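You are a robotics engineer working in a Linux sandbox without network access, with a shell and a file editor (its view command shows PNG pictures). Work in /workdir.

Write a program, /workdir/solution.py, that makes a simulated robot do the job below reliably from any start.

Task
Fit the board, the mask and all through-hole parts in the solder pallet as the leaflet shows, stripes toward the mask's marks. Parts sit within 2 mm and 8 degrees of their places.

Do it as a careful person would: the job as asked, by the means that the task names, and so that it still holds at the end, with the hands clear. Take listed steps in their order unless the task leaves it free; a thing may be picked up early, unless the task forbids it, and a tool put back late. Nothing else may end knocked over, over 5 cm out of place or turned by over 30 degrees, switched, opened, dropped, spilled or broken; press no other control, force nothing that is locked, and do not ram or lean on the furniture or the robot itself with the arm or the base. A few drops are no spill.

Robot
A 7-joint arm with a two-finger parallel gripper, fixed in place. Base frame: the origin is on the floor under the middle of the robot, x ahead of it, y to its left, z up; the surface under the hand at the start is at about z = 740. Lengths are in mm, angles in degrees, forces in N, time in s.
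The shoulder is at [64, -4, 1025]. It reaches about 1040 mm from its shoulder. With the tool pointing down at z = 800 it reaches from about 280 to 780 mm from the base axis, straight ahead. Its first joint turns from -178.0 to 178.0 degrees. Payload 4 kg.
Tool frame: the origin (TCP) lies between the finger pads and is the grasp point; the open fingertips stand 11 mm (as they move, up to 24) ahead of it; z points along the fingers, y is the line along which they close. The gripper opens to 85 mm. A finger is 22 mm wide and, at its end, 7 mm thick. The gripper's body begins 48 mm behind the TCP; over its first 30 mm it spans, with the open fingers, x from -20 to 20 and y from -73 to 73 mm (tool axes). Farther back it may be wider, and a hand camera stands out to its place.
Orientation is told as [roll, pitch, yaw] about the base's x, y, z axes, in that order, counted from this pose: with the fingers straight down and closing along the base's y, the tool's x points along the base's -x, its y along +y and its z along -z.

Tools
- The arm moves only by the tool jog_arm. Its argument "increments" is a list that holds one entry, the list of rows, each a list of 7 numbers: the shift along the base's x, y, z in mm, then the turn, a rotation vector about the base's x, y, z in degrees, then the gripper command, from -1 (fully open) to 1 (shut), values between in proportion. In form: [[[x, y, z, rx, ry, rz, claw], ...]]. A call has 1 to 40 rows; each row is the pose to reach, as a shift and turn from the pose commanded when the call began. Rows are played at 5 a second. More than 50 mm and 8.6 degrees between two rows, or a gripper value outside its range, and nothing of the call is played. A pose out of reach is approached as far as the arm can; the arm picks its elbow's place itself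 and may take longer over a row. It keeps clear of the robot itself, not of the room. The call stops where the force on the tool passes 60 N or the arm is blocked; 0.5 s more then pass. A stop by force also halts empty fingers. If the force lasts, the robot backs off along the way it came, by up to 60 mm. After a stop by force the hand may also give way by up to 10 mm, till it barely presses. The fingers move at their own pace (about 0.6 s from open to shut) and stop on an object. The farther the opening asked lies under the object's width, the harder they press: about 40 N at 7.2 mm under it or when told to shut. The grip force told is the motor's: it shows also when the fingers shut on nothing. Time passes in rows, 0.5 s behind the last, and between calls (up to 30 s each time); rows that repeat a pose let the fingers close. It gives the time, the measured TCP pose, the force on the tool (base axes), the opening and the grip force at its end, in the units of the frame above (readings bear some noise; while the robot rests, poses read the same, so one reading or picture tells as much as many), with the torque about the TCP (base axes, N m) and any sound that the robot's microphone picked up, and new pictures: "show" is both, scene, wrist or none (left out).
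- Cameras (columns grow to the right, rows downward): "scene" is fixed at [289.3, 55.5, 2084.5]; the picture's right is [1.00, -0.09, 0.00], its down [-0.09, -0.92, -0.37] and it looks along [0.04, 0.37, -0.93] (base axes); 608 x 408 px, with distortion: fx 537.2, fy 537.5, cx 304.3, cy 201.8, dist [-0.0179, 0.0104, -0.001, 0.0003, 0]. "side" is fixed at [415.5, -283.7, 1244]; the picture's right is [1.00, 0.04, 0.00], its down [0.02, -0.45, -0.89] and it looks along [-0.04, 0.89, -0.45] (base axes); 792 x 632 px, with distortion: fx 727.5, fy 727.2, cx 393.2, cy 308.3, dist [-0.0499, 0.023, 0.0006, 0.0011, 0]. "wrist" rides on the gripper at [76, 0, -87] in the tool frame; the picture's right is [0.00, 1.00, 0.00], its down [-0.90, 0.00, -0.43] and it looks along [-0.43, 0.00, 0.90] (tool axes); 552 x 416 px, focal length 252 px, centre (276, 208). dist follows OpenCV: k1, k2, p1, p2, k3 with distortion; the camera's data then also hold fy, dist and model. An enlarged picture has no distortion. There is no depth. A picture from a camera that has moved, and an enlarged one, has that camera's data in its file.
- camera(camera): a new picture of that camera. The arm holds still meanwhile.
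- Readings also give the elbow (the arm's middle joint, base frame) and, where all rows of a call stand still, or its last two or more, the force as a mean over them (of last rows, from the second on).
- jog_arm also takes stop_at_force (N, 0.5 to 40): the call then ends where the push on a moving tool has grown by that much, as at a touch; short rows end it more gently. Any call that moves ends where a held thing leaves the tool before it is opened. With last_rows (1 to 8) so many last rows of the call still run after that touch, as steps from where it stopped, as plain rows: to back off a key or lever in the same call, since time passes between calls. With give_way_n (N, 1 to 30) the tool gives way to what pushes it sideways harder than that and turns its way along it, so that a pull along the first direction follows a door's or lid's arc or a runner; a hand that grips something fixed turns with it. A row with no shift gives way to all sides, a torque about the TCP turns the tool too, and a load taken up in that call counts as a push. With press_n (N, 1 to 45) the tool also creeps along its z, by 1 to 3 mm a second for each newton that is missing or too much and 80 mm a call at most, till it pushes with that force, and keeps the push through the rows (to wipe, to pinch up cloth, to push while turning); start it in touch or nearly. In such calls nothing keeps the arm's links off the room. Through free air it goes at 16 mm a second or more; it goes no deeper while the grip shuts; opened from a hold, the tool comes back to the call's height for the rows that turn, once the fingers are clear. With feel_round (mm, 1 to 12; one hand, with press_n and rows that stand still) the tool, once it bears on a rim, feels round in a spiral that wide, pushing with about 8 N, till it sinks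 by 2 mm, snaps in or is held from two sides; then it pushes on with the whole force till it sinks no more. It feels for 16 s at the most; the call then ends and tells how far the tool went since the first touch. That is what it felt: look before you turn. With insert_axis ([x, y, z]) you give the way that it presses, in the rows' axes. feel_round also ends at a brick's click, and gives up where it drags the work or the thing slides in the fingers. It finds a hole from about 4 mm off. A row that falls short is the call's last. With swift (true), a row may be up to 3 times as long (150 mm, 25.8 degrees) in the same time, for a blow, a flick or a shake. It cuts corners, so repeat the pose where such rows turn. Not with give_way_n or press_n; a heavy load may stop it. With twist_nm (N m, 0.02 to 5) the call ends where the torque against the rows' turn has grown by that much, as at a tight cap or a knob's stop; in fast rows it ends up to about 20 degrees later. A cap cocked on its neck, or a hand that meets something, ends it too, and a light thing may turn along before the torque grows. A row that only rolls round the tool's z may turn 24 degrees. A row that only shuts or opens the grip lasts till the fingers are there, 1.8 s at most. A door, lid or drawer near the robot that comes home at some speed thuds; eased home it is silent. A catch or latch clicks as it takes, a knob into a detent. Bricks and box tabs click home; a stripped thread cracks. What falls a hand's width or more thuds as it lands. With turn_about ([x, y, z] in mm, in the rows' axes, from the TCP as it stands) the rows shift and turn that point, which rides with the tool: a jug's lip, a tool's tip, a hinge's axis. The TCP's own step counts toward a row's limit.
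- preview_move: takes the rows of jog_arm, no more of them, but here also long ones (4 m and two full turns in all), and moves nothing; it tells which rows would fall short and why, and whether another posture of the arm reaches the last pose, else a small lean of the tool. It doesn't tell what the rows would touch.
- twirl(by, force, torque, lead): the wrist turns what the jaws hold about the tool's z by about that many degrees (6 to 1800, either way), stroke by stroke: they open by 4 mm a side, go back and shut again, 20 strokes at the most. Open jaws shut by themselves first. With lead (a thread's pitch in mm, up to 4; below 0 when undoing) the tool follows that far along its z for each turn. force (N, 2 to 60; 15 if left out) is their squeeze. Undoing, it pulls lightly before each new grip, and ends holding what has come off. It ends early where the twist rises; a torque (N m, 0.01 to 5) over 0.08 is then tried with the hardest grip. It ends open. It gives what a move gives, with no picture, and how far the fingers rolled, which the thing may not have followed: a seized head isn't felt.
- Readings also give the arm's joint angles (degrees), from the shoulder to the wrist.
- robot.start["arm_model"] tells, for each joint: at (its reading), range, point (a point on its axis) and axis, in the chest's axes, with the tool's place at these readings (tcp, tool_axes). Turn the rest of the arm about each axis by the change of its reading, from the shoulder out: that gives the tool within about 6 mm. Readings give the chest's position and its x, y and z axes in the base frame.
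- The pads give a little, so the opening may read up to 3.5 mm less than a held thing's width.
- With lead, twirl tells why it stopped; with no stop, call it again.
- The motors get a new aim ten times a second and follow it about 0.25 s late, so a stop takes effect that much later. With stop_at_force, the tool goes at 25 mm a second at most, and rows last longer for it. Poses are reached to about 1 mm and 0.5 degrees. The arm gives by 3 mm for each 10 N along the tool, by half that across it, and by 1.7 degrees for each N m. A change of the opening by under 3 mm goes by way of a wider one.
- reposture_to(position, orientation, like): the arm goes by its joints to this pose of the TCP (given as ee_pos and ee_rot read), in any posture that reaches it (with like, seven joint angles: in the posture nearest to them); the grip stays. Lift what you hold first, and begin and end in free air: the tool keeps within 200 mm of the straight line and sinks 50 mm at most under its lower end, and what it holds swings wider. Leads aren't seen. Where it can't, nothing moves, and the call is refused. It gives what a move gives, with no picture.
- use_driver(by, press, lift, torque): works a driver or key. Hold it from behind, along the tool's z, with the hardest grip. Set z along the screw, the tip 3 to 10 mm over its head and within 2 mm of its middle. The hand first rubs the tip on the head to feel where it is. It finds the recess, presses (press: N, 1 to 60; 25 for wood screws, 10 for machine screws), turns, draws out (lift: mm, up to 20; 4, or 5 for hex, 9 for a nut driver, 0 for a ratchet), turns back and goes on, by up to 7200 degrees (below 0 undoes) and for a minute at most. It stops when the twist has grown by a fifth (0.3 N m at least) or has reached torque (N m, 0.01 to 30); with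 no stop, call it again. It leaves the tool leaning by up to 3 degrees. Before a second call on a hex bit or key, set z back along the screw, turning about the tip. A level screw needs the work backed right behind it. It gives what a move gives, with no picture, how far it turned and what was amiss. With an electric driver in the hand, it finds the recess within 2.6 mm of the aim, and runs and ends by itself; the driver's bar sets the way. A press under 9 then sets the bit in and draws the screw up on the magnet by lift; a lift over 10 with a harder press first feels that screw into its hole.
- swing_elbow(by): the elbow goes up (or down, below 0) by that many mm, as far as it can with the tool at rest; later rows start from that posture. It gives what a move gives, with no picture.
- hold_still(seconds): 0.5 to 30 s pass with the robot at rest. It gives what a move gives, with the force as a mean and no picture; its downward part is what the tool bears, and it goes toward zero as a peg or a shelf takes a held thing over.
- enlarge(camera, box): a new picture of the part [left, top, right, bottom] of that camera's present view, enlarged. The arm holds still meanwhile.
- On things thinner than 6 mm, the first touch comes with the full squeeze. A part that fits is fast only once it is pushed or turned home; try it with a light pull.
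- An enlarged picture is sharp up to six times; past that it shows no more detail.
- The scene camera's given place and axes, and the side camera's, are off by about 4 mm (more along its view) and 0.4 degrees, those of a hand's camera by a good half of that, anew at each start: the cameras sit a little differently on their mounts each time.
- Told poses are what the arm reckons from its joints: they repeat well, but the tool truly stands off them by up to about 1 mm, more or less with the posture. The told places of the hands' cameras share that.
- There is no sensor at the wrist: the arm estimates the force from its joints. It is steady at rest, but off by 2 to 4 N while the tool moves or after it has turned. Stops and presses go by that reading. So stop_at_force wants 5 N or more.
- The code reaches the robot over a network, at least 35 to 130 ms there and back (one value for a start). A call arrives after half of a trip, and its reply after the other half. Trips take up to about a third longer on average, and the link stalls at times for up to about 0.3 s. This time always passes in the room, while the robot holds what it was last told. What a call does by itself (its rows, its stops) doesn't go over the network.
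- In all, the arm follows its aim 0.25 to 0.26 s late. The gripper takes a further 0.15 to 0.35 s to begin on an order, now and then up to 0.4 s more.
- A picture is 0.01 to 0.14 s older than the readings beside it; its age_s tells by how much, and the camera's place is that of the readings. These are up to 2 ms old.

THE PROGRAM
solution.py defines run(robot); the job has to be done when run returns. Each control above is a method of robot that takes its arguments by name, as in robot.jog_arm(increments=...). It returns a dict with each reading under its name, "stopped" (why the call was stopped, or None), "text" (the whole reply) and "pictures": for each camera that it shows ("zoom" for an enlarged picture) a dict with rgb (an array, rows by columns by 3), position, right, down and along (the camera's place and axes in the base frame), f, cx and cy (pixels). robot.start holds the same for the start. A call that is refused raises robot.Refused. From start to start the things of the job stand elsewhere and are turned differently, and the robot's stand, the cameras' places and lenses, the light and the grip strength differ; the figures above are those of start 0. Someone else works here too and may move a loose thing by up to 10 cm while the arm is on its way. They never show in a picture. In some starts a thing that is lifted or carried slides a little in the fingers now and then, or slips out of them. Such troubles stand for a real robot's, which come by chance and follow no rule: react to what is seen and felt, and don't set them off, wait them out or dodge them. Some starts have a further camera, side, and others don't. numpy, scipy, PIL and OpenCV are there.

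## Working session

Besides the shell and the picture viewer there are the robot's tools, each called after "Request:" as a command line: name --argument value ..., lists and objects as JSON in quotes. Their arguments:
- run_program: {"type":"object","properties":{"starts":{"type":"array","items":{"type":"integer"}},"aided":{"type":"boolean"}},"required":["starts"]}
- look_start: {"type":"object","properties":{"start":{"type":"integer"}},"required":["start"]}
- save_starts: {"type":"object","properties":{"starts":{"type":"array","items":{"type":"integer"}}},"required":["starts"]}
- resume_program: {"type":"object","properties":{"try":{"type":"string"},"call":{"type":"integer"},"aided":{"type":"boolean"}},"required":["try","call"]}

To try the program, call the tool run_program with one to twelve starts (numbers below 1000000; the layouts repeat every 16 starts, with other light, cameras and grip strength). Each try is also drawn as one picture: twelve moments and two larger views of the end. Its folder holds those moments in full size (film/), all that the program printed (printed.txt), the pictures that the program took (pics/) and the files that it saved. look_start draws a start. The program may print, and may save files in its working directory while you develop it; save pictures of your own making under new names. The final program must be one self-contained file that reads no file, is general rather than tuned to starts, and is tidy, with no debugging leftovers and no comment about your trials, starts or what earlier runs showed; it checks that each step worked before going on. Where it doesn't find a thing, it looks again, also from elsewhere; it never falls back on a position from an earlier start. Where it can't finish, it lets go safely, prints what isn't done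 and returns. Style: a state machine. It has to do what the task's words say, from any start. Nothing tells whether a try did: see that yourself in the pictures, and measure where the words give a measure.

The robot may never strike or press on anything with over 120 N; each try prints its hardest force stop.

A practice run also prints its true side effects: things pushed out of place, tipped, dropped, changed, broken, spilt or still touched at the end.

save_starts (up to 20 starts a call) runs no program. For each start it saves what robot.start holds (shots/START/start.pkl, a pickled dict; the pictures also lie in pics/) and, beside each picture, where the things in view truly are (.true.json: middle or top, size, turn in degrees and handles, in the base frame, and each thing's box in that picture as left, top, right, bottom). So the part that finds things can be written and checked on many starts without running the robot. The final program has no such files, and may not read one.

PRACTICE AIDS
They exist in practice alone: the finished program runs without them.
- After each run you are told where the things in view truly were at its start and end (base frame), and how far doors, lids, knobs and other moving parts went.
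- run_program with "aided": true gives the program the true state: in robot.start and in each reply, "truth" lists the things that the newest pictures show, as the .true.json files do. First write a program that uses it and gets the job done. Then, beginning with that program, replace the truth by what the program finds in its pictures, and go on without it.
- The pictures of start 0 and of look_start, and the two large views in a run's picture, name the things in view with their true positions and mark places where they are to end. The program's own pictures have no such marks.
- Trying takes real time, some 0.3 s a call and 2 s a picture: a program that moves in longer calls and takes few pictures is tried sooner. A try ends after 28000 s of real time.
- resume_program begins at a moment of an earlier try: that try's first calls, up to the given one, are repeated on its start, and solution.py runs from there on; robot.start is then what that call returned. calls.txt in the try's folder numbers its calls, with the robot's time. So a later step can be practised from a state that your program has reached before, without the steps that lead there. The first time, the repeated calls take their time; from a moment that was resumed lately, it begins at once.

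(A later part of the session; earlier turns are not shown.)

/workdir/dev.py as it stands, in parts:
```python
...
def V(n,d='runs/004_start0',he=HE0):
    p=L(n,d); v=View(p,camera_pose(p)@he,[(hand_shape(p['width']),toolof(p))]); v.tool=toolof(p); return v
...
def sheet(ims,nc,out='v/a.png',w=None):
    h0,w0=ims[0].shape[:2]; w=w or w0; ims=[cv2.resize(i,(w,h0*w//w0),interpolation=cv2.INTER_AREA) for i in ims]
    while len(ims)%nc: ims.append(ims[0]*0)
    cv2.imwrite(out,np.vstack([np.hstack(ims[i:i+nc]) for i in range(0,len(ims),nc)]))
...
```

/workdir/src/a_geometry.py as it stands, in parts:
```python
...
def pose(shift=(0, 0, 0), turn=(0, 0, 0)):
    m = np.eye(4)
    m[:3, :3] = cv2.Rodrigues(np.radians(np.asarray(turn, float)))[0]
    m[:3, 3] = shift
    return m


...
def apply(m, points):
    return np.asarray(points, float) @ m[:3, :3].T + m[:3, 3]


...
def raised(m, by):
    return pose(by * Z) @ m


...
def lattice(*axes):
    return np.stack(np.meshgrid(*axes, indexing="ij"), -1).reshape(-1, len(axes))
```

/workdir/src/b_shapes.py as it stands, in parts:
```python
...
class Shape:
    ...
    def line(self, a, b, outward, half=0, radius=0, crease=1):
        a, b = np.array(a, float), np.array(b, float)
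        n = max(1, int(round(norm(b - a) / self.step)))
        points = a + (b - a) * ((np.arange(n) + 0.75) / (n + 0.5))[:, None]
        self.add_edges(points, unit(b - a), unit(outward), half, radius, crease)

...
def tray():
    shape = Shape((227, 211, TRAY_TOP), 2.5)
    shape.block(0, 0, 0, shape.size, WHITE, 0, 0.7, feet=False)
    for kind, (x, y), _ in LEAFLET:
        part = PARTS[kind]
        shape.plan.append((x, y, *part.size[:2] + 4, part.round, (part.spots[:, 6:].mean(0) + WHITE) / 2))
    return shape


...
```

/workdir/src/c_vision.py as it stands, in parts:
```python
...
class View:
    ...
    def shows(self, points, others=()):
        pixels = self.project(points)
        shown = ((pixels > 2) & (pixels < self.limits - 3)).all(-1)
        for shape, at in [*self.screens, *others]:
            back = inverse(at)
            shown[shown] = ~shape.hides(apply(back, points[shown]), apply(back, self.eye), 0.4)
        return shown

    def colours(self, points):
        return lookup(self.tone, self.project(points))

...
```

```bash
cd /workdir && cat src/c_vision.py dev.py t2.py
```

```text
# ---------------------------------------------------------------- pictures


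def toned(rgb):
    """Colours on a scale where brightness and colour cast come down to an offset."""
    return np.log(np.asarray(rgb, np.float32) + 30)


def vivid(tones):
    """Tones in which the hue counts for more than the brightness."""
    return tones - 0.65 * tones.mean(-1, keepdims=True)


def camera_pose(picture):
    m = np.eye(4)
    axes = np.array([picture[k] for k in ("right", "down", "along")], float).T
    m[:3, :3] = Rotation.from_matrix(axes).as_matrix()
    m[:3, 3] = picture["position"]
    return m


def lookup(image, pixels):
    flat = pixels.reshape(-1, 2).astype(np.float32)
    grid = np.pad(flat, ((0, -len(flat) % 512), (0, 0))).reshape(-1, 512, 2)
    values = cv2.remap(image, grid, None, cv2.INTER_LINEAR, borderMode=cv2.BORDER_REPLICATE)
    return values.reshape(grid.size // 2, -1)[:len(flat)].reshape(pixels.shape[:-1] + (-1,))


class View:
    """A picture with its camera's pose and the things, as (shape, pose), that may hide others."""

    def __init__(self, picture, camera, screens=()):
        self.camera, self.screens = camera, list(screens)
        self.eye = camera[:3, 3]
        self.focal = np.array([picture["f"], picture.get("fy", picture["f"])], float)
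        self.centre = np.array([picture["cx"], picture["cy"]]) - 0.5
        self.tone = toned(cv2.GaussianBlur(np.asarray(picture["rgb"], np.float32), (0, 0), 0.8))
        self.limits = np.array(self.tone.shape[1::-1])
        self.slopes = [cv2.Scharr(self.tone, -1, *order, scale=1 / 32) for order in ((1, 0), (0, 1))]
        self.faint = max(0.006, 2.5 * float(np.median(norm(self.slopes[0][::3, ::3]))))

    def project(self, points):
        seen = (points - self.eye) @ self.camera[:3, :3]
        return self.centre + self.focal * seen[..., :2] / np.maximum(seen[..., 2:], 1)

    def scale(self, point):
        """Pixels per mm at this point."""
        return self.focal[0] / max((point - self.eye) @ self.camera[:3, 2], 20)

    def shows(self, points, others=()):
        pixels = self.project(points)
        shown = ((pixels > 2) & (pixels < self.limits - 3)).all(-1)
        for shape, at in [*self.screens, *others]:
            back = inverse(at)
            shown[shown] = ~shape.hides(apply(back, points[shown]), apply(back, self.eye), 0.4)
        return shown

    def colours(self, points):
        return lookup(self.tone, self.project(points))

    def contour(self, shape, at, others=()):
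        """The shape's visible edge points in its own frame, their picture normals and weights."""
        edges = shape.edges
        points, tangents, outward, (half, radius, crease) = edges[:, :3], edges[:, 3:6], edges[:, 6:9], edges[:, 9:].T
        eye = apply(inverse(at), self.eye)
        ray = unit(eye - points)
        side = np.cross(tangents, ray)
        angle = np.arccos(np.clip(dot(ray, outward) / np.maximum(norm(side), 1e-6), -1, 1))
        rim = abs(angle - np.pi / 2) < half
        weights = np.where(rim, 1, np.where(angle + half < np.radians(80), crease, 0)) * (norm(side) > 0.25)
        side = unit(side) * np.sign(dot(side, outward))[:, None]
        points = points + radius[:, None] * np.where(rim[:, None], side, outward)
        keep = np.flatnonzero(weights > 0)
        keep = keep[~shape.hides(points[keep], eye, -0.7)]
        keep = keep[self.shows(apply(at, points[keep]), others)]
        points, tangents = points[keep], tangents[keep]
        run = unit(self.project(apply(at, points + 0.1 * tangents)) - self.project(apply(at, points)))
        return points, run[:, ::-1] * (-1, 1), weights[keep]

    def contrast(self, pixels, normals):
        """How fast the colour changes across and along edges that have these normals."""
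        gx, gy = (lookup(slope, pixels) for slope in self.slopes)
        nx, ny = normals[..., :1].astype(np.float32), normals[..., 1:].astype(np.float32)
        return norm(gx * nx + gy * ny), norm(gy * nx - gx * ny)

    def nearest_edges(self, pixels, normals, reach):
        """The offset to the likeliest edge along each normal, and how well that edge shows."""
        steps = spread(max(reach, 1.5), 0.5)
        across, along = self.contrast(pixels[:, None] + steps[:, None] * normals[:, None], normals[:, None])
        before, here, after = across[:, :-2], across[:, 1:-1], across[:, 2:]
        peak = (here >= before) & (here > after) & (here > 2 * along[:, 1:-1]) & (here > self.faint)
        merit = peak * np.sqrt(here) * np.exp(-1.5 * (steps[1:-1] / steps[-1]) ** 2)
        rows, best = np.arange(len(pixels)), merit.argmax(1) + 1
        a, b, c = (across[rows, np.clip(best + k, 0, len(steps) - 1)] for k in (-2, 0, 2))
        fine = np.clip(0.5 * (a - c) / np.minimum(a - 2 * b + c, -1e-6), -0.5, 0.5)
        return steps[best] + fine, (merit.max(1) > 0) * b / (b + 1.5 * self.faint)

    def surface(self, shape, at, others=()):
        """The colours seen at the shape's visible spots, and those expected there."""
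        points, normals = shape.spots[:, :3], shape.spots[:, 3:6]
        eye = apply(inverse(at), self.eye)
        keep = np.flatnonzero(dot(unit(eye - points), normals) > 0.3)
        keep = keep[~shape.hides(points[keep], eye, -0.7)]
        keep = keep[self.shows(apply(at, points[keep]), others)]
        if not len(keep):
            return np.zeros((2, 0, 3))
        return self.colours(apply(at, points[keep])), toned(shape.spots[keep, 6:])


def match_plate(view, shape, around, half, yaws, pixel):
    """Searches a square of the bench for a flat thing; gives its pose and the match, up to 1."""
    template = vivid(toned(shape.top_view(pixel)))
    rows, columns = template.shape[:2]
    xs = spread(half + columns // 2 * pixel, pixel)
    ys = spread(half + rows // 2 * pixel, pixel)
    radius = np.hypot(xs[-1], ys[-1])
    span = spread(radius, pixel / 2)
    ground = lattice(span, span, [shape.size[2]]) + around
    plan = vivid(view.colours(ground)).reshape(len(span), len(span), 3)
    coarse = ground.reshape(len(span), len(span), 3)[::4, ::4]
    shown = view.shows(coarse.reshape(-1, 3)).reshape(coarse.shape[:2])
    if not shown.any():
        return pose(around), 0
    shown = np.kron(shown, np.ones((4, 4), bool))[:len(span), :len(span)]
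    plan[~shown] = plan[shown].mean(0)
    plan = cv2.GaussianBlur(plan, (0, 0), 0.8)
    cells = lattice(ys, xs, [0])[:, [1, 0, 2]]
    best = pose(around), -1
    for yaw in yaws:
        where = (apply(pose(turn=yaw * Z), cells)[:, 1::-1] - span[0]) / (pixel / 2)
        image = lookup(plan, where).reshape(len(ys), len(xs), 3)
        _, score, _, (u, v) = cv2.minMaxLoc(cv2.matchTemplate(image, template, cv2.TM_CCOEFF_NORMED))
        if score > best[1]:
            best = pose(around, yaw * Z) @ pose((xs[u + columns // 2], ys[v + rows // 2], 0)), score
    return best


def fit(views, shape, guess, freedom, reaches, others=(), axes=None, prior=None):
    """Draws a shape's edges onto those in the views; gives its pose and the share that matches.

    freedom holds the likely errors of the prior (the guess, if none is given): three shifts of
    the shape's middle and three turns, along the given axes or those of the base.
    """
    axes = np.eye(3) if axes is None else axes[:3, :3]
    prior = guess if prior is None else prior
    stiffness = np.kron(np.eye(2), axes.T) / np.array(freedom, float)[:, None]
    stiffness = stiffness.T @ stiffness
    at, share = guess, 0
    for reach in reaches:
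        middle = apply(at, shape.middle)
        jacobians, offsets, weights, expected = [], [], [], []
        for view in views:
            points, normals, weight = view.contour(shape, at, others)
            if len(points) < 8:
                continue
            points, scale = apply(at, points), view.scale(middle)
            pixels = view.project(points)
            offset, strength = view.nearest_edges(pixels, normals, reach * scale)
            pull = np.stack([dot(view.project(points + 0.01 * e) - pixels, normals) for e in (X, Y, Z)], 1) / 0.01
            jacobians.append(np.hstack([pull, np.cross(points - middle, pull)]) / scale)
            offsets.append(offset / scale)
            weights.append(weight * strength)
            expected.append(weight)
        if not jacobians:
            return at, 0
        jacobian, offset, weight, expected = map(np.concatenate, (jacobians, offsets, weights, expected))
        strain = np.r_[middle - apply(prior, shape.middle), turn_of(at @ inverse(prior))]
        step = np.zeros(6)
        for tolerance in np.array([1, 0.7, 0.5, 0.35, 0.3, 0.3]) * reach:
            trust = weight / (1 + ((offset - jacobian @ step) / tolerance) ** 2) ** 2 / 0.5 ** 2
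            step = np.linalg.solve((jacobian.T * trust) @ jacobian + stiffness,
                                   (jacobian.T * trust) @ offset - stiffness @ strain)
        at = pose(step[:3]) @ turned(at, step[3:], middle)
        share = expected[(weight > 0) & (abs(offset - jacobian @ step) < 0.4)].sum() / expected.sum()
    return at, share

import glob,pickle,json,sys,time
exec(''.join(open(f).read() for f in sorted(glob.glob('/workdir/src/[a-y]_*.py'))))
np.set_printoptions(suppress=True,linewidth=200,precision=2)
def L(n,d='runs/004_start0'): return pickle.load(open(f'{d}/{n}.pkl','rb'))
HE0=pose([1.75,-1.24,3.61],[.35,.05,0])
def toolof(p): 
    m=np.eye(4); m[:3,:3]=Rotation.from_euler('xyz',p['ee_rot'],degrees=True).as_matrix(); m[:3,3]=p['ee_pos']; return m@DOWN
def V(n,d='runs/004_start0',he=HE0):
    p=L(n,d); v=View(p,camera_pose(p)@he,[(hand_shape(p['width']),toolof(p))]); v.tool=toolof(p); return v
def draw(v,items,others=(),k=2,label=''):
    im=cv2.resize(np.clip(np.exp(v.tone)-30,0,255).astype(np.uint8)[:,:,::-1],None,fx=k,fy=k,interpolation=cv2.INTER_CUBIC)
    for shape,at in items:
        P,n,w=v.contour(shape,at,others)
        if not len(P): continue
        px=v.project(apply(at,P)); sc=v.scale(at[:3,3]); o,s=v.nearest_edges(px,n,.7*sc)
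        for q,oo,ss in zip(px,o,s): cv2.circle(im,tuple((((q+.5)*k-.5)*8).astype(int).tolist()),9,(0,255,0) if ss>0 and abs(oo)<.4*sc else (0,0,255),-1,cv2.LINE_AA,3)
    cv2.putText(im,label,(3,14),0,.5,(255,0,255),1)
    return im
def sheet(ims,nc,out='v/a.png',w=None):
    h0,w0=ims[0].shape[:2]; w=w or w0; ims=[cv2.resize(i,(w,h0*w//w0),interpolation=cv2.INTER_AREA) for i in ims]
    while len(ims)%nc: ims.append(ims[0]*0)
    cv2.imwrite(out,np.vstack([np.hstack(ims[i:i+nc]) for i in range(0,len(ims),nc)]))
def S(m): return f'{m[:3,3]} {Rotation.from_matrix(m[:3,:3]).as_euler("xyz",degrees=True)}'
from dev import *
ims=[]; d='runs/003_start0'
for n,nm,c,y in [('pal1','pallet',(341,608),-47),('pal3','pallet',(341,608),-47),('board0','board',(36,730),-49),('mask0','mask',(178,859),-47),('kit1','tray',(556,378),-35),('kit3','tray',(556,378),-35)]:
    v=V(n,d); sh=PLATES[nm]; t0=time.time()
    m,sc=match_plate(v,sh,np.array([*c,740.]),30,y+spread(10,2),2)
    m2,q=fit([v],sh,m,[5,5,3,1,1,5],[4,2.5,1.5,.9,.7]); print(n,S(m),round(sc,2),S(m2),round(q,2),round(time.time()-t0,2)); ims.append(draw(v,[(sh,m2)],label=n))
sheet(ims,3,w=660)
ims=[]
K=pose((546.1,406.8,749),-34.83*Z)@pose((25,-18,0))
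for n,i in [('T',0),('B1',2),('P0',4),('C',6),('Y1',8),('R1',10),('X1',13)]:
    sh=PARTS[LEAFLET[i][0]]; g=K@pose((*LEAFLET[i][1],0))
    for sfx in 'abcde':
        v=V(f'{n}_{sfx}')
        if sfx=='c': grip=inverse(v.tool)@g
        gg=g if sfx in 'abc' else v.tool@grip
        m,q=fit([v],sh,gg,[3,3,3,5,1,3],[2,1.2,.8,.6],axes=gg); print(n,sfx,S(inverse(gg)@m),round(q,2),round(v.faint,4))
        if sfx in 'be': ims.append(draw(v,[(sh,m)],label=n+sfx)[220:800,240:820])
sheet(ims,5,'v/b.png',w=400)
```

```bash
cd /workdir && cat m5.py base.py; cat solution.py | tail -120; cat mp.py
```

```text
from meas import *
from m3 import cam
np.set_printoptions(suppress=True,linewidth=200)
HE=np.array([1.75,-1.24,3.61,.35,.05,0])
def addl(E,a,b,n1,n2=None,n=12):
    a=np.array(a,float);b=np.array(b,float);t=(b-a)/np.linalg.norm(b-a); s=np.linspace(.12,.88,n)[:,None]
    E.append(np.c_[a+s*(b-a),np.tile(np.r_[t,n1,n2 if n2 is not None else -np.array(n1)],(n,1))])
U=(0,0,1)
def rc(E,x,y,w,h,z,kind='top',n=12,z0=None):
    w/=2;h/=2;c=[(x-w,y-h,z),(x+w,y-h,z),(x+w,y+h,z),(x-w,y+h,z)];N=[(0,-1,0),(1,0,0),(0,1,0),(-1,0,0)]
    for i in range(4):
        addl(E,c[i],c[(i+1)%4],*{'top':(U,N[i]),'flat':(U,None),'foot':(N[i],(0,0,-1))}[kind],n=n)
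        if z0 is not None:
            addl(E,c[i],(*c[i][:2],z0),N[i],N[i-1]);addl(E,c[i],(*c[i][:2],z0),N[i-1],N[i])
def ci(E,x,y,r,z,flat=False):
    e=circ(x,y,r,z,48); n=np.c_[e[:,4],-e[:,3],e[:,5]]; k=n[:,0]>-.7
    E.append(np.c_[e,np.tile(U,(48,1)),n*0+[0,0,-1] if flat else n][k])
def BA(names,M0,G,model,Rs=(2,1.2,.8,.6),fix=[]):
  P=[L(n) for n in names]
  for p in P: p['g']=gaussian_filter(p['rgb'].astype(float),(.7,.7,0))
  K=list(G); x=np.r_[M0,np.zeros(6*len(P)),[G[k] for k in K]]; x0=x.copy()
  def un(x): return T(x[:3],x[3]),x[4:4+6*len(P)].reshape(-1,6),dict(zip(K,x[-len(K):]))
  for R in Rs:
    M,dv,g=un(x); E=model(g); obs=[]
    for p,d in zip(P,dv):
        c=cam(p,HE,d); v=M[:3,:3].T@(c['position']-M[:3,3])-E[:,:3]
        q,n,ok,_=find(c,M,E[:,:6],R); ok&=((v*E[:,6:9]).sum(1)>0)&((v*E[:,9:12]).sum(1)<0); obs.append((q[ok],n[ok],ok))
    def f(x):
        M,dv,g=un(x); E=model(g)
        r=np.concatenate([((proj(cam(p,HE,d),M,E[ok,:3])-q)*n).sum(1) for p,d,(q,n,ok) in zip(P,dv,obs)])
        return np.r_[r,(dv*[2,2,2,12,12,12]).ravel(),(x-x0)[-len(K):]*.1,(x-x0)[2]*100]
    x,r=gn(f,x,sum(o[2].sum() for o in obs),R/3,1); print(R,np.median(abs(r)),x[:4].round(2))
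  M,dv,g=un(x); print(dv.round(2)); print({k:round(float(v),2) for k,v in g.items()})
  return M,[cam(p,HE,d) for p,d in zip(P,dv)]
def kit(g):
    E=[]
    rc(E,g['tx'],g['ty'],g['tw'],g['th'],g['tz'],n=60)
    rc(E,-54,54,g['Tw'],g['Th'],g['Tz']); rc(E,-54,54+g['Ly'],g['Lw'],g['Lh'],g['Lz'],'flat')
    for x in (-54,0,54):
        ci(E,x,0,g['Br'],g['Bz']); ci(E,x,0,g['Bi'],g['Biz'],True)
        rc(E,x,-42,g['Rw'],g['Rh'],g['Rz'],z0=10); rc(E,x+g['Sx'],-42,g['Sw'],g['Sh'],g['Sz'],'flat'); rc(E,x,-42,g['Rw'],g['Rh'],g['R0'],'foot')
        rc(E,x,-82,g['Xw'],g['Xh'],g['Xz'],z0=10); rc(E,x,-82+g['Oy'],g['Ow'],g['Oh'],g['Oz'],'flat')
    for x in (66,108): ci(E,x,54,g['Pr'],g['Pz']); ci(E,x,54,g['Pi'],g['Piz'],True)
    for y in (0,-42): rc(E,106,y,g['Yw'],g['Yh'],g['Yz'],z0=10)
    rc(E,14,54,g['Cw'],g['Ch'],g['Cz']);rc(E,14,54,g['Cw'],g['Ch'],g['R0'],'foot')
    return np.vstack(E)
if __name__=='__main__':
  M=T([546.3,407,740],-35.2)
  G=dict(tx=20,ty=-14,tw=220,th=200,tz=9,Tw=41,Th=35,Tz=39,Ly=8.3,Lw=35,Lh=13.5,Lz=39,Br=12.5,Bz=44,Bi=10,Biz=45,Rw=29,Rh=15,Rz=31,R0=9,Sx=-11.3,Sw=4.5,Sh=13.6,Sz=31,Xw=23,Xh=13,Xz=29,Oy=-5,Ow=22,Oh=2.6,Oz=29,Pr=9,Pz=36,Pi=6.5,Piz=37,Yw=26,Yh=12,Yz=30,Cw=30,Ch=18,Cz=18)
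  cv2.imwrite('v/a.png',np.hstack([ortho(cam(L(n),HE),M,9,-105,145,-125,100,s=3.6) for n in ('kit1','kit3')]))
  M,C=BA(['kit0','kit1','kit2','kit3','kitq0','kitq1','kitq2','kitq3'],[546.3,407,740,-35.2],G,kit)
  def board(g):
    E=[]; rc(E,0,0,220,150,g['z'],n=60); rc(E,g['x'],g['y'],g['w'],g['h'],g['hz'],'flat',n=30); return np.vstack(E)
  BA(['board0','board1','board2'],[36,730,740,-48.8],dict(z=1.6,x=-32,y=8,w=32,h=17,hz=27),board)
  def mask(g):
    E=[]; rc(E,0,0,220,150,g['z'],n=60);rc(E,0,0,220,150,g['z0'],'foot',n=60); rc(E,g['x'],g['y'],g['w'],g['h'],g['hz'],n=30,z0=9)
    for x in (0,42,84):
        rc(E,x+g['mx'],-25,g['mw'],g['mh'],g['mz'],'flat'); rc(E,x-42,g['ry'],g['rw'],g['rh'],g['mz'],'flat')
        rc(E,x,-25,g['ww'],g['wh'],g['wz'],'flat');rc(E,x,-25,g['tw'],g['th'],g['z'],'flat')
    return np.vstack(E)
  BA(['mask0','maskq2','maskq3','masko0','masko1','masko2'],[178,859,740,-46.7],dict(z=8,z0=0,x=12,y=8,w=30,h=11,hz=28,mx=-19.1,mw=3.2,mh=9.2,mz=8.2,ry=-70.5,rw=21,rh=3,ww=29.6,wh=15.6,wz=5,tw=33.6,th=19.6),mask,Rs=(2,1.2,.8,.6,.5))
import numpy as np, cv2, pickle
from scipy.spatial.transform import Rotation as Rot
R0=np.diag([-1.,1,-1])
def rot(rpy): return Rot.from_euler('xyz',rpy,degrees=True)
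def ori(yaw,lean=0,spin=0):
    # lean>0: camera on the upper side
    return Rot.from_euler('z',yaw,degrees=True)*Rot.from_euler('y',lean,degrees=True)*Rot.from_euler('z',spin,degrees=True)
SH=np.array([60,0,1025.])
def reach(p,R): return np.linalg.norm(np.array(p)+R.apply([0,0,310.])-SH)
def loc(c,yaw,x,y,z):
    a=np.radians(yaw); return np.array([c[0]+x*np.cos(a)-y*np.sin(a),c[1]+x*np.sin(a)+y*np.cos(a),z])
class A:
    def __init__(s,robot):
        s.r=robot; s.last=robot.start; s.claw=-1; s.f=open('log.txt','w')
    def pr(s,*a): print(*a,file=s.f,flush=True)
    @property
    def p(s): return np.array(s.last['ee_pos'],float)
    @property
    def R(s): return rot(s.last['ee_rot'])
    def go(s,p=None,R=None,w=None,step=40,hold=1,**kw):
        p=s.p if p is None else np.array(p,float); R=s.R if R is None else R
        if w is not None: s.claw=float(np.clip(1-2*w/85,-1,1))
        d=p-s.p; rv=(R*s.R.inv()).as_rotvec(degrees=True)
        n=int(max(1,np.ceil(np.linalg.norm(d)/step),np.ceil(np.linalg.norm(rv)/8)))
        rows=[[*map(float,d*i/n),*map(float,rv*i/n),float(s.claw)] for i in range(1,n+1)]
        rows+=[rows[-1]]*hold
        l=s.last=s.r.jog_arm(increments=[rows],**kw)
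        s.pr('go',np.round(p,1),'reach %.0f'%reach(p,R),'err',np.round(s.p-p,1),np.round((s.R*R.inv()).as_rotvec(degrees=True),2),'F',l['force'],'w',l['width'],l['grip_force'],'t',l['t'],l['stopped'],np.round(l['joint angles']).astype(int))
        return l
    def pic(s,name,cam='wrist',box=None):
        r=s.r.camera(camera=cam) if box is None else s.r.enlarge(camera=cam,box=[int(b) for b in box])
        p=r['pictures'][cam if box is None else 'zoom']
        p=dict(p); p['ee_pos']=s.last['ee_pos']; p['ee_rot']=s.last['ee_rot']; p['truth']=r.get('truth'); p['width']=s.last['width']; p['q']=s.last['joint angles']
        pickle.dump(p,open(name+'.pkl','wb'))
        return p
    def zoom(s,name,cam,P,k=6):
        c=s.r.start['pictures'][cam]; H,W=c['rgb'].shape[:2]
        if cam=='wrist':
            M=s.R.as_matrix()@R0; d=M.T@(np.array(P)-s.p)-[76,0,-87]
            x,y,z=d[1],d@[-.903,0,-.43],d@[-.43,0,.903]
        else:
            d=np.array(P)-c['position']; x,y,z=d@c['right'],d@c['down'],d@c['along']
        w,h=W/k/2,H/k/2
        u=np.clip(c['cx']+c['f']*x/z,w,W-w); v=np.clip(c['cy']+c['f']*y/z,h,H-h)
        return s.pic(name,cam,[u-w,v-h,u+w,v+h])
    def look(s,c,R,dist):
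        M=R.as_matrix()@R0
        pos=np.array(c)-M@np.array([-0.43,0,0.903])*dist-M@np.array([76,0,-87.])
        s.go(pos,R)
import numpy as np, cv2, pickle
from scipy.spatial.transform import Rotation as Rot
R0=np.diag([-1.,1,-1])
def rot(rpy): return Rot.from_euler('xyz',rpy,degrees=True)
def ori(yaw,lean=0,spin=0):
    # lean>0: camera on the upper side
    return Rot.from_euler('z',yaw,degrees=True)*Rot.from_euler('y',lean,degrees=True)*Rot.from_euler('z',spin,degrees=True)
SH=np.array([60,0,1025.])
def reach(p,R): return np.linalg.norm(np.array(p)+R.apply([0,0,310.])-SH)
def loc(c,yaw,x,y,z):
    a=np.radians(yaw); return np.array([c[0]+x*np.cos(a)-y*np.sin(a),c[1]+x*np.sin(a)+y*np.cos(a),z])
class A:
    def __init__(s,robot):
        s.r=robot; s.last=robot.start; s.claw=-1; s.f=open('log.txt','w')
    def pr(s,*a): print(*a,file=s.f,flush=True)
    @property
    def p(s): return np.array(s.last['ee_pos'],float)
    @property
    def R(s): return rot(s.last['ee_rot'])
    def go(s,p=None,R=None,w=None,step=40,hold=1,**kw):
        p=s.p if p is None else np.array(p,float); R=s.R if R is None else R
        if w is not None: s.claw=float(np.clip(1-2*w/85,-1,1))
        d=p-s.p; rv=(R*s.R.inv()).as_rotvec(degrees=True)
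        n=int(max(1,np.ceil(np.linalg.norm(d)/step),np.ceil(np.linalg.norm(rv)/8)))
        rows=[[*map(float,d*i/n),*map(float,rv*i/n),float(s.claw)] for i in range(1,n+1)]
        rows+=[rows[-1]]*hold
        l=s.last=s.r.jog_arm(increments=[rows],**kw)
        s.pr('go',np.round(p,1),'reach %.0f'%reach(p,R),'err',np.round(s.p-p,1),np.round((s.R*R.inv()).as_rotvec(degrees=True),2),'F',l['force'],'w',l['width'],l['grip_force'],'t',l['t'],l['stopped'],np.round(l['joint angles']).astype(int))
        return l
    def pic(s,name,cam='wrist',box=None):
        r=s.r.camera(camera=cam) if box is None else s.r.enlarge(camera=cam,box=[int(b) for b in box])
        p=r['pictures'][cam if box is None else 'zoom']
        p=dict(p); p['ee_pos']=s.last['ee_pos']; p['ee_rot']=s.last['ee_rot']; p['truth']=r.get('truth'); p['width']=s.last['width']; p['q']=s.last['joint angles']
        pickle.dump(p,open(name+'.pkl','wb'))
        return p
    def zoom(s,name,cam,P,k=6):
        c=s.r.start['pictures'][cam]; H,W=c['rgb'].shape[:2]
        if cam=='wrist':
            M=s.R.as_matrix()@R0; d=M.T@(np.array(P)-s.p)-[76,0,-87]
            x,y,z=d[1],d@[-.903,0,-.43],d@[-.43,0,.903]
        else:
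            d=np.array(P)-c['position']; x,y,z=d@c['right'],d@c['down'],d@c['along']
        w,h=W/k/2,H/k/2
        u=np.clip(c['cx']+c['f']*x/z,w,W-w); v=np.clip(c['cy']+c['f']*y/z,h,H-h)
        return s.pic(name,cam,[u-w,v-h,u+w,v+h])
    def look(s,c,R,dist):
        M=R.as_matrix()@R0
        pos=np.array(c)-M@np.array([-0.43,0,0.903])*dist-M@np.array([76,0,-87.])
        s.go(pos,R)
def run(robot):
    a=A(robot)
    a.pic('scene','scene',[0,0,608,408])
    l=a.last=robot.reposture_to(position=[400,250,960],orientation=[0,0,-90],like=[40,30,0,90,0,60,0]); a.pr(l['text'])
    c=robot.start['pictures']['side']['position']; p=np.array([420,200,960.]); d=c-p
    R=ori(np.degrees(np.arctan2(d[1],d[0])),-np.degrees(np.arcsin(d[2]/np.linalg.norm(d))))
    for w in (85,45,25):
        a.go(p,R,w=w,hold=5); a.zoom(f'f{w}','side',p+R.apply([0,0,35]),3)
    a.go(p,R*Rot.from_euler('z',-90,degrees=True),hold=5); a.zoom('g','side',p+R.apply([0,0,90]),1.7)
    a.pr(a.last.keys())
import sys,cv2,numpy as np,pickle
out=sys.argv[1]; nc=int(sys.argv[2]); w=int(sys.argv[3]); d=sys.argv[4]
ims=[pickle.load(open(f'{d}/{f}.pkl','rb'))['rgb'][:,:,::-1].copy() for f in sys.argv[5:]]
h=int(ims[0].shape[0]*w/ims[0].shape[1])
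ims=[cv2.resize(i,(w,h),interpolation=cv2.INTER_CUBIC if w>i.shape[1] else cv2.INTER_AREA) for i in ims]
for i,f in zip(ims,sys.argv[5:]): cv2.putText(i,f,(3,12),0,0.45,(0,0,255),1)
while len(ims)%nc: ims.append(ims[0]*0)
cv2.imwrite(out,np.vstack([np.hstack(ims[i:i+nc]) for i in range(0,len(ims),nc)]))
```

View /workdir/start0/pics/000_side.png

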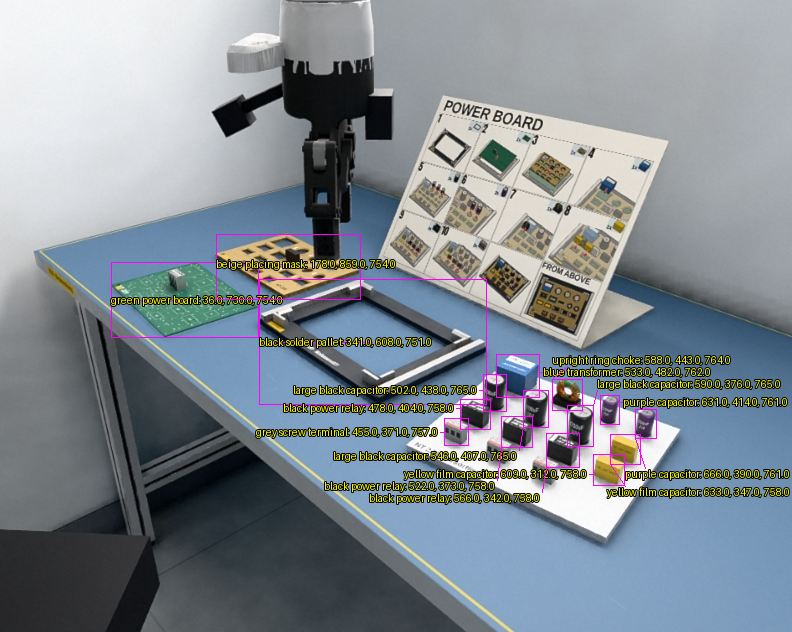

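```bash
cd /workdir && sed -i 's|jacobians.append(np.hstack(\[pull, np.cross(points - middle, pull)\]) / scale)|jacobians.append(np.hstack([pull, np.radians(np.cross(points - middle, pull))]) / scale)|' src/c_vision.py && python3 mp.py v/a.png 3 660 runs/003_start0 pal1 pal3 kit1 kit3 board0 mask0 && cat runs/004_start0/log.txt | head -60
```

```text
go [400. 450. 900.] reach 489 err [0.4 0.1 0.1] [ 0.07  0.06 -0.27] F [0.4, -3.0, -2.3] w 85.2 0.0 t 4.4 None [ 75  32  29  99 -22  34   7]
hold [ 0.1  0.  -0.1] [0.0, 20.0, -137.2] F [0.4, -3.7, -1.8] [0.97, 0.09, 0.12] w 85.2
hold [0. 0. 0.] [0.0, 20.0, -137.2] F [0.5, -3.7, -2.4] [0.99, 0.12, 0.14] w 85.2
hold [0. 0. 0.] [0.0, 20.0, -137.2] F [1.0, -3.6, -2.3] [0.98, 0.2, 0.17] w 85.2
go [100. 650. 900.] reach 602 err [-0.8  0.  -0.6] [0.07 0.06 0.13] F [1.1, -1.7, -2.2] w 85.2 0.0 t 10.3 None [113  48  38  72 -17  53 -36]
hold [ 0.4 -0.1  0.5] [-0.2, 20.0, -136.9] F [0.6, -2.0, -1.7] [0.48, 0.15, -0.03] w 85.2
hold [ 0.   0.  -0.1] [-0.2, 20.0, -136.9] F [1.0, -2.0, -1.7] [0.46, 0.24, -0.01] w 85.2
hold [0. 0. 0.] [-0.2, 20.0, -136.9] F [1.3, -1.8, -1.7] [0.47, 0.3, 0.01] w 85.2
== board
go [ 16.8 755.2 831.2] reach 692 err [ 0.2 -0.5 -0.4] [-0.2   0.23  0.04] F [0.6, -1.1, -0.5] w 43.9 0.1 t 15.2 None [113  68  41  41 -19  64 -52]
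go [ 16.8 755.2 831.2] reach 692 err [-0.5  0.5  0.5] [-0.21 -0.32  0.08] F [-0.8, -1.0, -1.2] w 43.9 0.2 t 16.1 None [113  69  41  40 -19  64 -52]
go [ 16.8 755.2 831.2] reach 692 err [ 0.2  0.1 -0.3] [0.07 0.2  0.02] F [-1.2, -0.5, -2.0] w 43.9 0.1 t 17.1 None [113  68  41  41 -19  63 -52]
go [ 16.8 755.2 771.2] reach 687 err [-0.1 -0.2 -0.5] [ 0.    0.14 -0.02] F [-0.6, -1.1, -0.9] w 43.9 0.0 t 18.7 None [113  72  40  44 -20  57 -53]
go [ 16.8 755.2 771.2] reach 687 err [-0.3 -0.2  0.5] [-0.01 -0.41  0.02] F [-0.1, -1.0, -1.2] w 43.9 0.1 t 19.7 None [114  73  40  43 -19  58 -54]
go [ 16.8 755.2 771.2] reach 687 err [0.6 0.7 0.6] [0.07 0.2  0.02] F [-0.5, -2.1, -1.5] w 43.9 0.0 t 20.7 None [113  72  40  43 -20  58 -53]
hold [-0.3  0.   0. ] [-0.1, 23.9, -138.9] F [-0.4, -2.0, -1.9] [0.68, 0.03, -0.09] w 43.9
hold [0.  0.1 0. ] [-0.2, 24.0, -138.9] F [0.2, -2.3, -1.5] [0.64, 0.15, 0.29] w 30.0
rel 2 [ 0.4 -0.4  1.3] F [-1.5, -2.3, -4.5] [0.75, -0.08, 0.17] w 30.0 39.4 26.1 None {}
rel 58 [-0.2 -0.3 57.9] F [-1.7, -2.2, -3.0] [0.78, -0.09, 0.08] w 30.0 39.5 27.9 None {}
hold [-0.2  0.   0.1] [-0.2, 23.9, -138.9] F [-1.2, -2.3, -3.0] [0.8, -0.04, 0.09] w 30.0
go [320.8 632.2 840.2] reach 580 err [0.2 0.3 0.6] [ 0.27 -0.16  0.04] F [-0.4, -1.4, -3.5] w 30.0 39.9 t 32.7 None [ 89  51  30  78 -20  35 -15]
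go [320.8 632.2 802.2] reach 574 err [ 0.4 -0.3 -0.9] [-0.27 -0.12 -0.02] F [0.0, -2.4, -3.5] w 30.0 39.6 t 34.1 None [ 88  54  29  79 -21  31 -14]
go [320.8 632.2 802.2] reach 574 err [-0.7 -0.2  1. ] [ 0.34 -0.09 -0.02] F [1.1, -1.0, -4.2] w 30.0 39.6 t 35.0 None [ 88  54  28  79 -21  30 -14]
go [320.8 632.2 802.2] reach 574 err [ 0.3 -0.3 -0.9] [-0.2   0.08 -0.04] F [-1.4, -3.1, -3.7] w 30.0 39.2 t 36.0 None [ 88  54  29  79 -21  31 -14]
hold [-0.1  0.2  0.3] [0.1, 23.9, -136.6] F [-0.6, -3.6, -3.1] [0.91, 0.33, 0.15] w 30.0
rel -25 [  0.    1.  -20.1] F [1.3, 1.0, 3.5] [-0.61, 0.65, 0.59] w 30.0 40.0 40.6 None {}
left [0.2 0.9 1.3]
hold [ 0.3 -0.1 -0.1] [0.0, 24.1, -136.6] F [2.1, 2.9, 4.9] [-0.58, -0.09, -0.16] w 30.0
t: 40.6
ee_pos: [321.0, 633.1, 781.5]
ee_rot: [-0.1, 24.1, -136.6]
force: [1.3, 1.0, 3.5]
torque: [-0.61, 0.65, 0.59]
width: 30.0
grip_force: 40.0
joint angles: [87.2, 55.7, 27.5, 79.3, -21.6, 28.4, -14.3]
elbow: [83.1, 347.8, 1260.1]
joints allow a turn about the tool's z of: [190.0, -250.0]
chest position: [0.0, -0.1, 1024.8]
chest axes: [[1.0, 0.0, 0.0001], [0.0, 1.0, 0.0001], [-0.0001, -0.0001, 1.0]]
rel -3 [-0.1  0.2 -0.1] F [-1.3, -3.3, 11.4] [-0.27, 0.13, -0.31] w 30.0 39.7 43.1 None {}
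left [0.4 1.  1.1]
hold [-0.1  0.1  0. ] [0.0, 24.3, -136.6] F [-0.5, -2.8, 8.5] [0.53, 0.01, 0.47] w 30.0
rel 3 [0.1 0.  0. ] F [-1.5, -3.1, 4.8] [0.75, -0.44, 0.26] w 30.0 40.5 45.2 None {}
left [0.4 1.1 1.1]
hold [0.  0.  0.2] [0.0, 24.1, -136.6] F [-1.2, -0.5, -0.3] [0.05, -0.4, -0.24] w 35.3
left [0.5 0.9 1.2]
rel 60 [-0.2 -0.9 55.5] F [-1.6, -0.3, 0.4] [0.35, -0.35, -0.22] w 35.3 0.0 50.0 None {}
== mask
go [184.1 847.4 834.1] reach 699 err [-0.3  0.5 -0.6] [-0.14  0.15 -0.3 ] F [-1.7, -0.4, 0.6] w 43.9 0.0 t 52.1 None [105  76  49  37 -14  45 -52]
go [184.1 847.4 834.1] reach 699 err [-0.4  0.2  0.6] [0.39 0.1  0.25] F [-3.6, 0.6, 0.6] w 43.9 0.0 t 53.1 None [106  76  49  39 -15  43 -51]
go [184.1 847.4 834.1] reach 699 err [ 0.8 -0.5 -0. ] [-0.19 -0.32 -0.25] F [0.2, -0.1, 0.8] w 43.9 0.1 t 54.2 None [105  76  50  38 -14  44 -52]
go [184.1 847.4 774.1] reach 699 err [-0.4 -0.2 -0.3] [-0.09  0.19  0.17] F [-2.2, -0.5, 0.8] w 43.9 0.0 t 55.8 None [106  82  51  38 -18  40 -53]
go [184.1 847.4 774.1] reach 699 err [ 0.7  0.8 -0.2] [-0.09  0.19  0.17] F [-2.2, -2.5, 1.7] w 43.9 0.0 t 56.8 None [105  82  51  38 -18  40 -53]
go [184.1 847.4 774.1] reach 699 err [-0.3 -0.1  1. ] [-0.07 -0.34 -0.28] F [0.0, -1.3, 1.2] w 43.9 0.1 t 57.7 None [106  82  52  37 -17  41 -54]
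hold [ 0.  -0.1 -0.1] [0.4, 45.2, -136.7] F [0.5, -1.5, 1.6] [-0.05, 0.13, -0.15] w 43.9
hold [-0.2 -0.1 -0.1] [0.4, 45.2, -136.7] F [-2.1, -1.4, 0.4] [-0.02, -0.49, -0.24] w 30.0
rel 2 [0.2 0.1 0.1] F [-2.9, -0.7, -2.1] [0.21, -0.35, -0.22] w 30.0 39.9 62.6 None {}
rel 58 [-0.4 -0.5 58.7] F [-0.7, -1.1, -2.0] [0.12, -0.15, 0.1] w 30.0 40.1 64.4 None {}
hold [-0.1  0.1  0.5] [0.5, 45.1, -136.7] F [-0.9, -0.7, -2.4] [0.12, -0.2, 0.05] w 30.0
```

View /workdir/v/a.png

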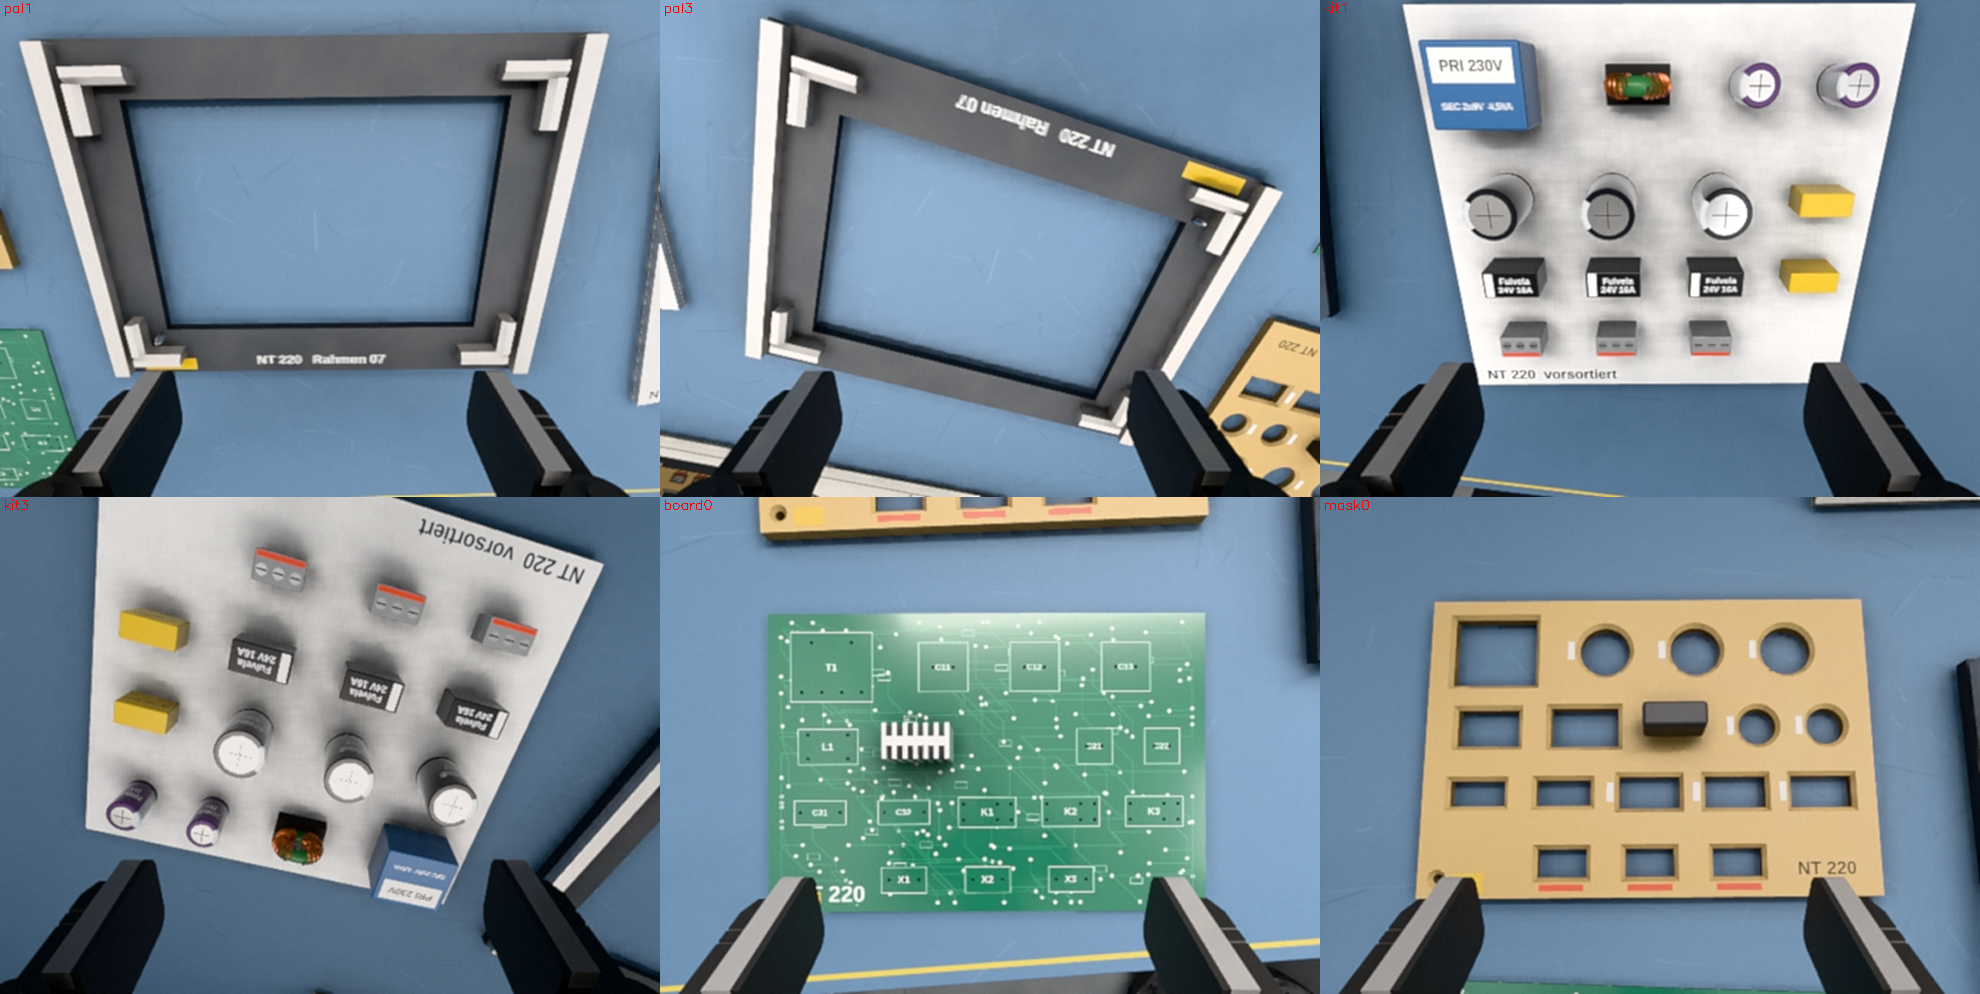

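```bash
cd /workdir && cat > t3.py <<'E'
from dev import *
d='runs/003_start0'
K=pose((546.1,406.8,749),-34.83*Z)
def ortho(v,M,x0,x1,y0,y1,s=3):
    xs=np.arange(x0,x1,1/s); ys=np.arange(y1,y0,-1/s)
    g=lattice(ys,xs,[0])[:,[1,0,2]]
    im=np.clip(np.exp(v.colours(apply(M,g)))-30,0,255).reshape(len(ys),len(xs),3).astype(np.uint8)[:,:,::-1].copy()
    for x in range(int(x0)//10*10,int(x1),10):
        cv2.line(im,(int((x-x0)*s),0),(int((x-x0)*s),6 if x%50 else 14),(0,0,255),1)
        if x%50==0: cv2.putText(im,str(x),(int((x-x0)*s),26),0,.4,(0,0,255))
    for y in range(int(y0)//10*10,int(y1),10):
        cv2.line(im,(0,int((y1-y)*s)),(6 if y%50 else 14,int((y1-y)*s)),(0,0,255),1)
        if y%50==0: cv2.putText(im,str(y),(16,int((y1-y)*s)),0,.4,(0,0,255))
    return im
if __name__=='__main__':
  for n in ('kit0','kit1','kit2','kit3'):
    v=V(n,d); out=[]
    for ax,lo,hi,oth in ((0,-110,-72,(-100,-60)),(0,122,160,(-100,-60)),(1,-140,-100,(80,110)),(1,72,110,(-20,40))):
        s=np.arange(lo,hi,.1); o=np.linspace(*oth,20)
        g=lattice(s,o,[0]) if ax==0 else lattice(s,o,[0])[:,[1,0,2]]
        c=np.exp(v.colours(apply(K,g)))[:,0].reshape(len(s),-1).mean(1); ok=v.shows(apply(K,g)).reshape(len(s),-1).all(1)
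        gr=abs(np.convolve(c,np.r_[np.ones(10),0,-np.ones(10)],'same')); gr[:12]=gr[-12:]=0; gr*=ok
        out.append((round(s[gr.argmax()],1),int(gr.max())))
    print(n,out)
  sheet([ortho(V(n,d),K,-110,150,-130,100) for n in ('kit0','kit2')],2)
E
python3 t3.py; python3 t2.py | head -8
```

```text
kit0 [(np.float64(-73.3), 32), (np.float64(139.8), 595), (np.float64(-123.5), 801), (np.float64(87.2), 841)]
kit1 [(np.float64(-73.5), 177), (np.float64(140.3), 36), (np.float64(-123.5), 637), (np.float64(86.7), 1210)]
kit2 [(np.float64(-90.5), 636), (np.float64(122.0), 0), (np.float64(-123.4), 1119), (np.float64(86.7), 845)]
kit3 [(np.float64(-90.6), 796), (np.float64(122.0), 0), (np.float64(-140.0), 0), (np.float64(86.2), 552)]
pal1 [343.73 605.07 740.  ] [  0.   0. -47.] 0.61 [341.02 606.77 739.43] [ -0.15   0.09 -46.61] 0.8 0.1
pal3 [342.27 603.71 740.  ] [  0.   0. -47.] 0.59 [341.22 606.37 740.05] [ -0.48  -0.18 -46.61] 0.71 0.09
board0 [ 34.45 728.74 740.  ] [  0.   0. -51.] 0.54 [ 36.53 728.98 740.1 ] [ -0.04  -0.3  -48.87] 0.86 0.06
mask0 [177.9  856.17 740.  ] [  0.   0. -47.] 0.83 [178.23 857.99 739.41] [ -0.03  -0.21 -46.73] 0.77 0.08
kit1 [553.21 377.51 740.  ] [  0.   0. -35.] 0.72 [554.08 378.3  741.66] [  1.27  -0.01 -34.68] 0.62 0.08
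kit3 [556. 378. 740.] [  0.   0. -35.] 0.69 [556.86 377.71 743.25] [ -0.05   0.95 -34.9 ] 0.76 0.08
T a [ 0.07 -0.46 -0.58] [ 0.15 -0.12 -0.07] 1.0 0.0093
T b [ 0.22 -0.21 -0.57] [ 0.13 -0.14 -0.01] 1.0 0.0095
```

```bash
cd /workdir && sed -i 's/Shape((227, 211, TRAY_TOP), 2.5)/Shape((230, 210, TRAY_TOP), 2.5)/' src/b_shapes.py && python3 t2.py && cat > t4.py <<'E'
from t3 import *
P=pose((341.1,606.7,750),-46.6*Z)
sheet([ortho(V(n,d),raised(P,z),-145,145,-105,105,3.4) for n,z in (('pal0',0),('pal2',0),('pal0',9),('pal2',9))],2,'v/c.png')
E
python3 t4.py
```

```text
pal1 [343.73 605.07 740.  ] [  0.   0. -47.] 0.61 [341.02 606.77 739.43] [ -0.15   0.09 -46.61] 0.8 0.09
pal3 [342.27 603.71 740.  ] [  0.   0. -47.] 0.59 [341.22 606.37 740.05] [ -0.48  -0.18 -46.61] 0.71 0.08
board0 [ 34.45 728.74 740.  ] [  0.   0. -51.] 0.54 [ 36.53 728.98 740.1 ] [ -0.04  -0.3  -48.87] 0.86 0.06
mask0 [177.9  856.17 740.  ] [  0.   0. -47.] 0.83 [178.23 857.99 739.41] [ -0.03  -0.21 -46.73] 0.77 0.08
kit1 [553.21 377.51 740.  ] [  0.   0. -35.] 0.73 [554.43 378.87 740.65] [ -0.23   0.01 -34.7 ] 1.0 0.07
kit3 [556. 378. 740.] [  0.   0. -35.] 0.7 [555.4  377.39 740.38] [ -0.03  -0.14 -34.87] 0.97 0.08
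T a [ 0.07 -0.46 -0.58] [ 0.15 -0.12 -0.07] 1.0 0.0093
T b [ 0.22 -0.21 -0.57] [ 0.13 -0.14 -0.01] 1.0 0.0095
T c [ 0.3  -0.33 -0.53] [-0.1  -0.2  -0.05] 1.0 0.0097
T d [ 0.11 -0.1  -0.7 ] [-0.23 -0.02 -0.06] 0.99 0.0092
T e [ 0.48  0.19 -0.29] [ 0.23 -0.41  0.07] 0.98 0.0127
B1 a [-0.21 -0.69 -0.86] [-0.02  0.39 -0.52] 0.76 0.0095
B1 b [ 0.24 -1.33 -1.38] [0.18 0.03 1.41] 0.85 0.0111
B1 c [ 1.08 -0.92 -0.95] [0.11 0.77 0.2 ] 0.9 0.0102
B1 d [ 1.17 -0.41  1.32] [-1.86  0.45 -0.27] 0.8 0.0088
B1 e [ 1.35 -0.29 -1.36] [0.9  0.59 0.69] 0.94 0.0117
P0 a [-0.02 -0.46 -0.53] [ 0.02  0.27 -0.47] 0.93 0.0083
P0 b [ 0.14 -0.61 -0.67] [-0.14 -0.03 -0.05] 0.97 0.0103
P0 c [ 0.72 -0.88 -1.37] [ 0.19 -0.03 -0.27] 0.93 0.0105
P0 d [ 0.81 -1.17 -1.4 ] [ 0.27 -0.11 -0.25] 0.9 0.0091
P0 e [ 0.77 -0.39 -0.97] [ 1.   -0.05 -0.17] 0.92 0.0154
C a [ 0.18 -0.84 -1.09] [-1.55 -0.02  0.1 ] 0.75 0.0061
C b [ 0.05 -0.74 -0.77] [ 1.21 -0.09 -0.02] 0.81 0.0081
C c [ 0.74 -0.89 -0.65] [-1.64  0.06 -0.04] 0.8 0.0076
C d [ 0.89 -0.99 -0.22] [ 0.52 -0.18 -0.07] 0.8 0.006
C e [ 0.62 -0.32 -0.09] [ 1.67  0.01 -0.07] 0.85 0.0183
Y1 a [ 0.08 -1.3  -3.11] [-0.57  0.06 -0.02] 1.0 0.0072
Y1 b [ 0.53 -0.83 -0.86] [-0.39 -0.31  0.05] 1.0 0.0087
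Y1 c [ 0.74 -0.88 -0.93] [-0.34  0.1  -0.11] 0.99 0.0086
Y1 d [ 0.65 -0.87 -0.91] [-0.5   0.24 -0.24] 0.99 0.0084
Y1 e [0.18 0.3  0.34] [-0.06 -0.02 -0.02] 0.89 0.0174
R1 a [ 0.26 -1.43 -2.48] [-0.2  -0.02 -0.09] 0.99 0.007
R1 b [ 0.21 -1.25 -1.39] [-0.11 -0.11  0.21] 0.99 0.0079
R1 c [ 0.75 -1.19 -1.28] [-0.08 -0.32  0.  ] 0.89 0.0067
R1 d [ 0.84 -1.18 -1.41] [-0.34 -0.49  0.24] 0.88 0.0073
R1 e [ 0.63 -0.52 -0.45] [ 0.37  0.21 -0.  ] 0.81 0.0162
X1 a [ 0.25 -1.32 -2.42] [-0.91 -0.23  0.31] 0.97 0.0062
X1 b [ 0.44 -1.05 -0.44] [-1.18 -0.17  0.14] 0.98 0.007
X1 c [ 1.14 -1.14 -1.35] [-0.29  0.1  -0.42] 0.94 0.0067
X1 d [ 0.75 -1.56 -1.75] [-0.48  0.21 -0.47] 0.93 0.0063
X1 e [ 1.03 -0.96 -1.67] [-0.04  0.06 -0.41] 0.91 0.0128
```

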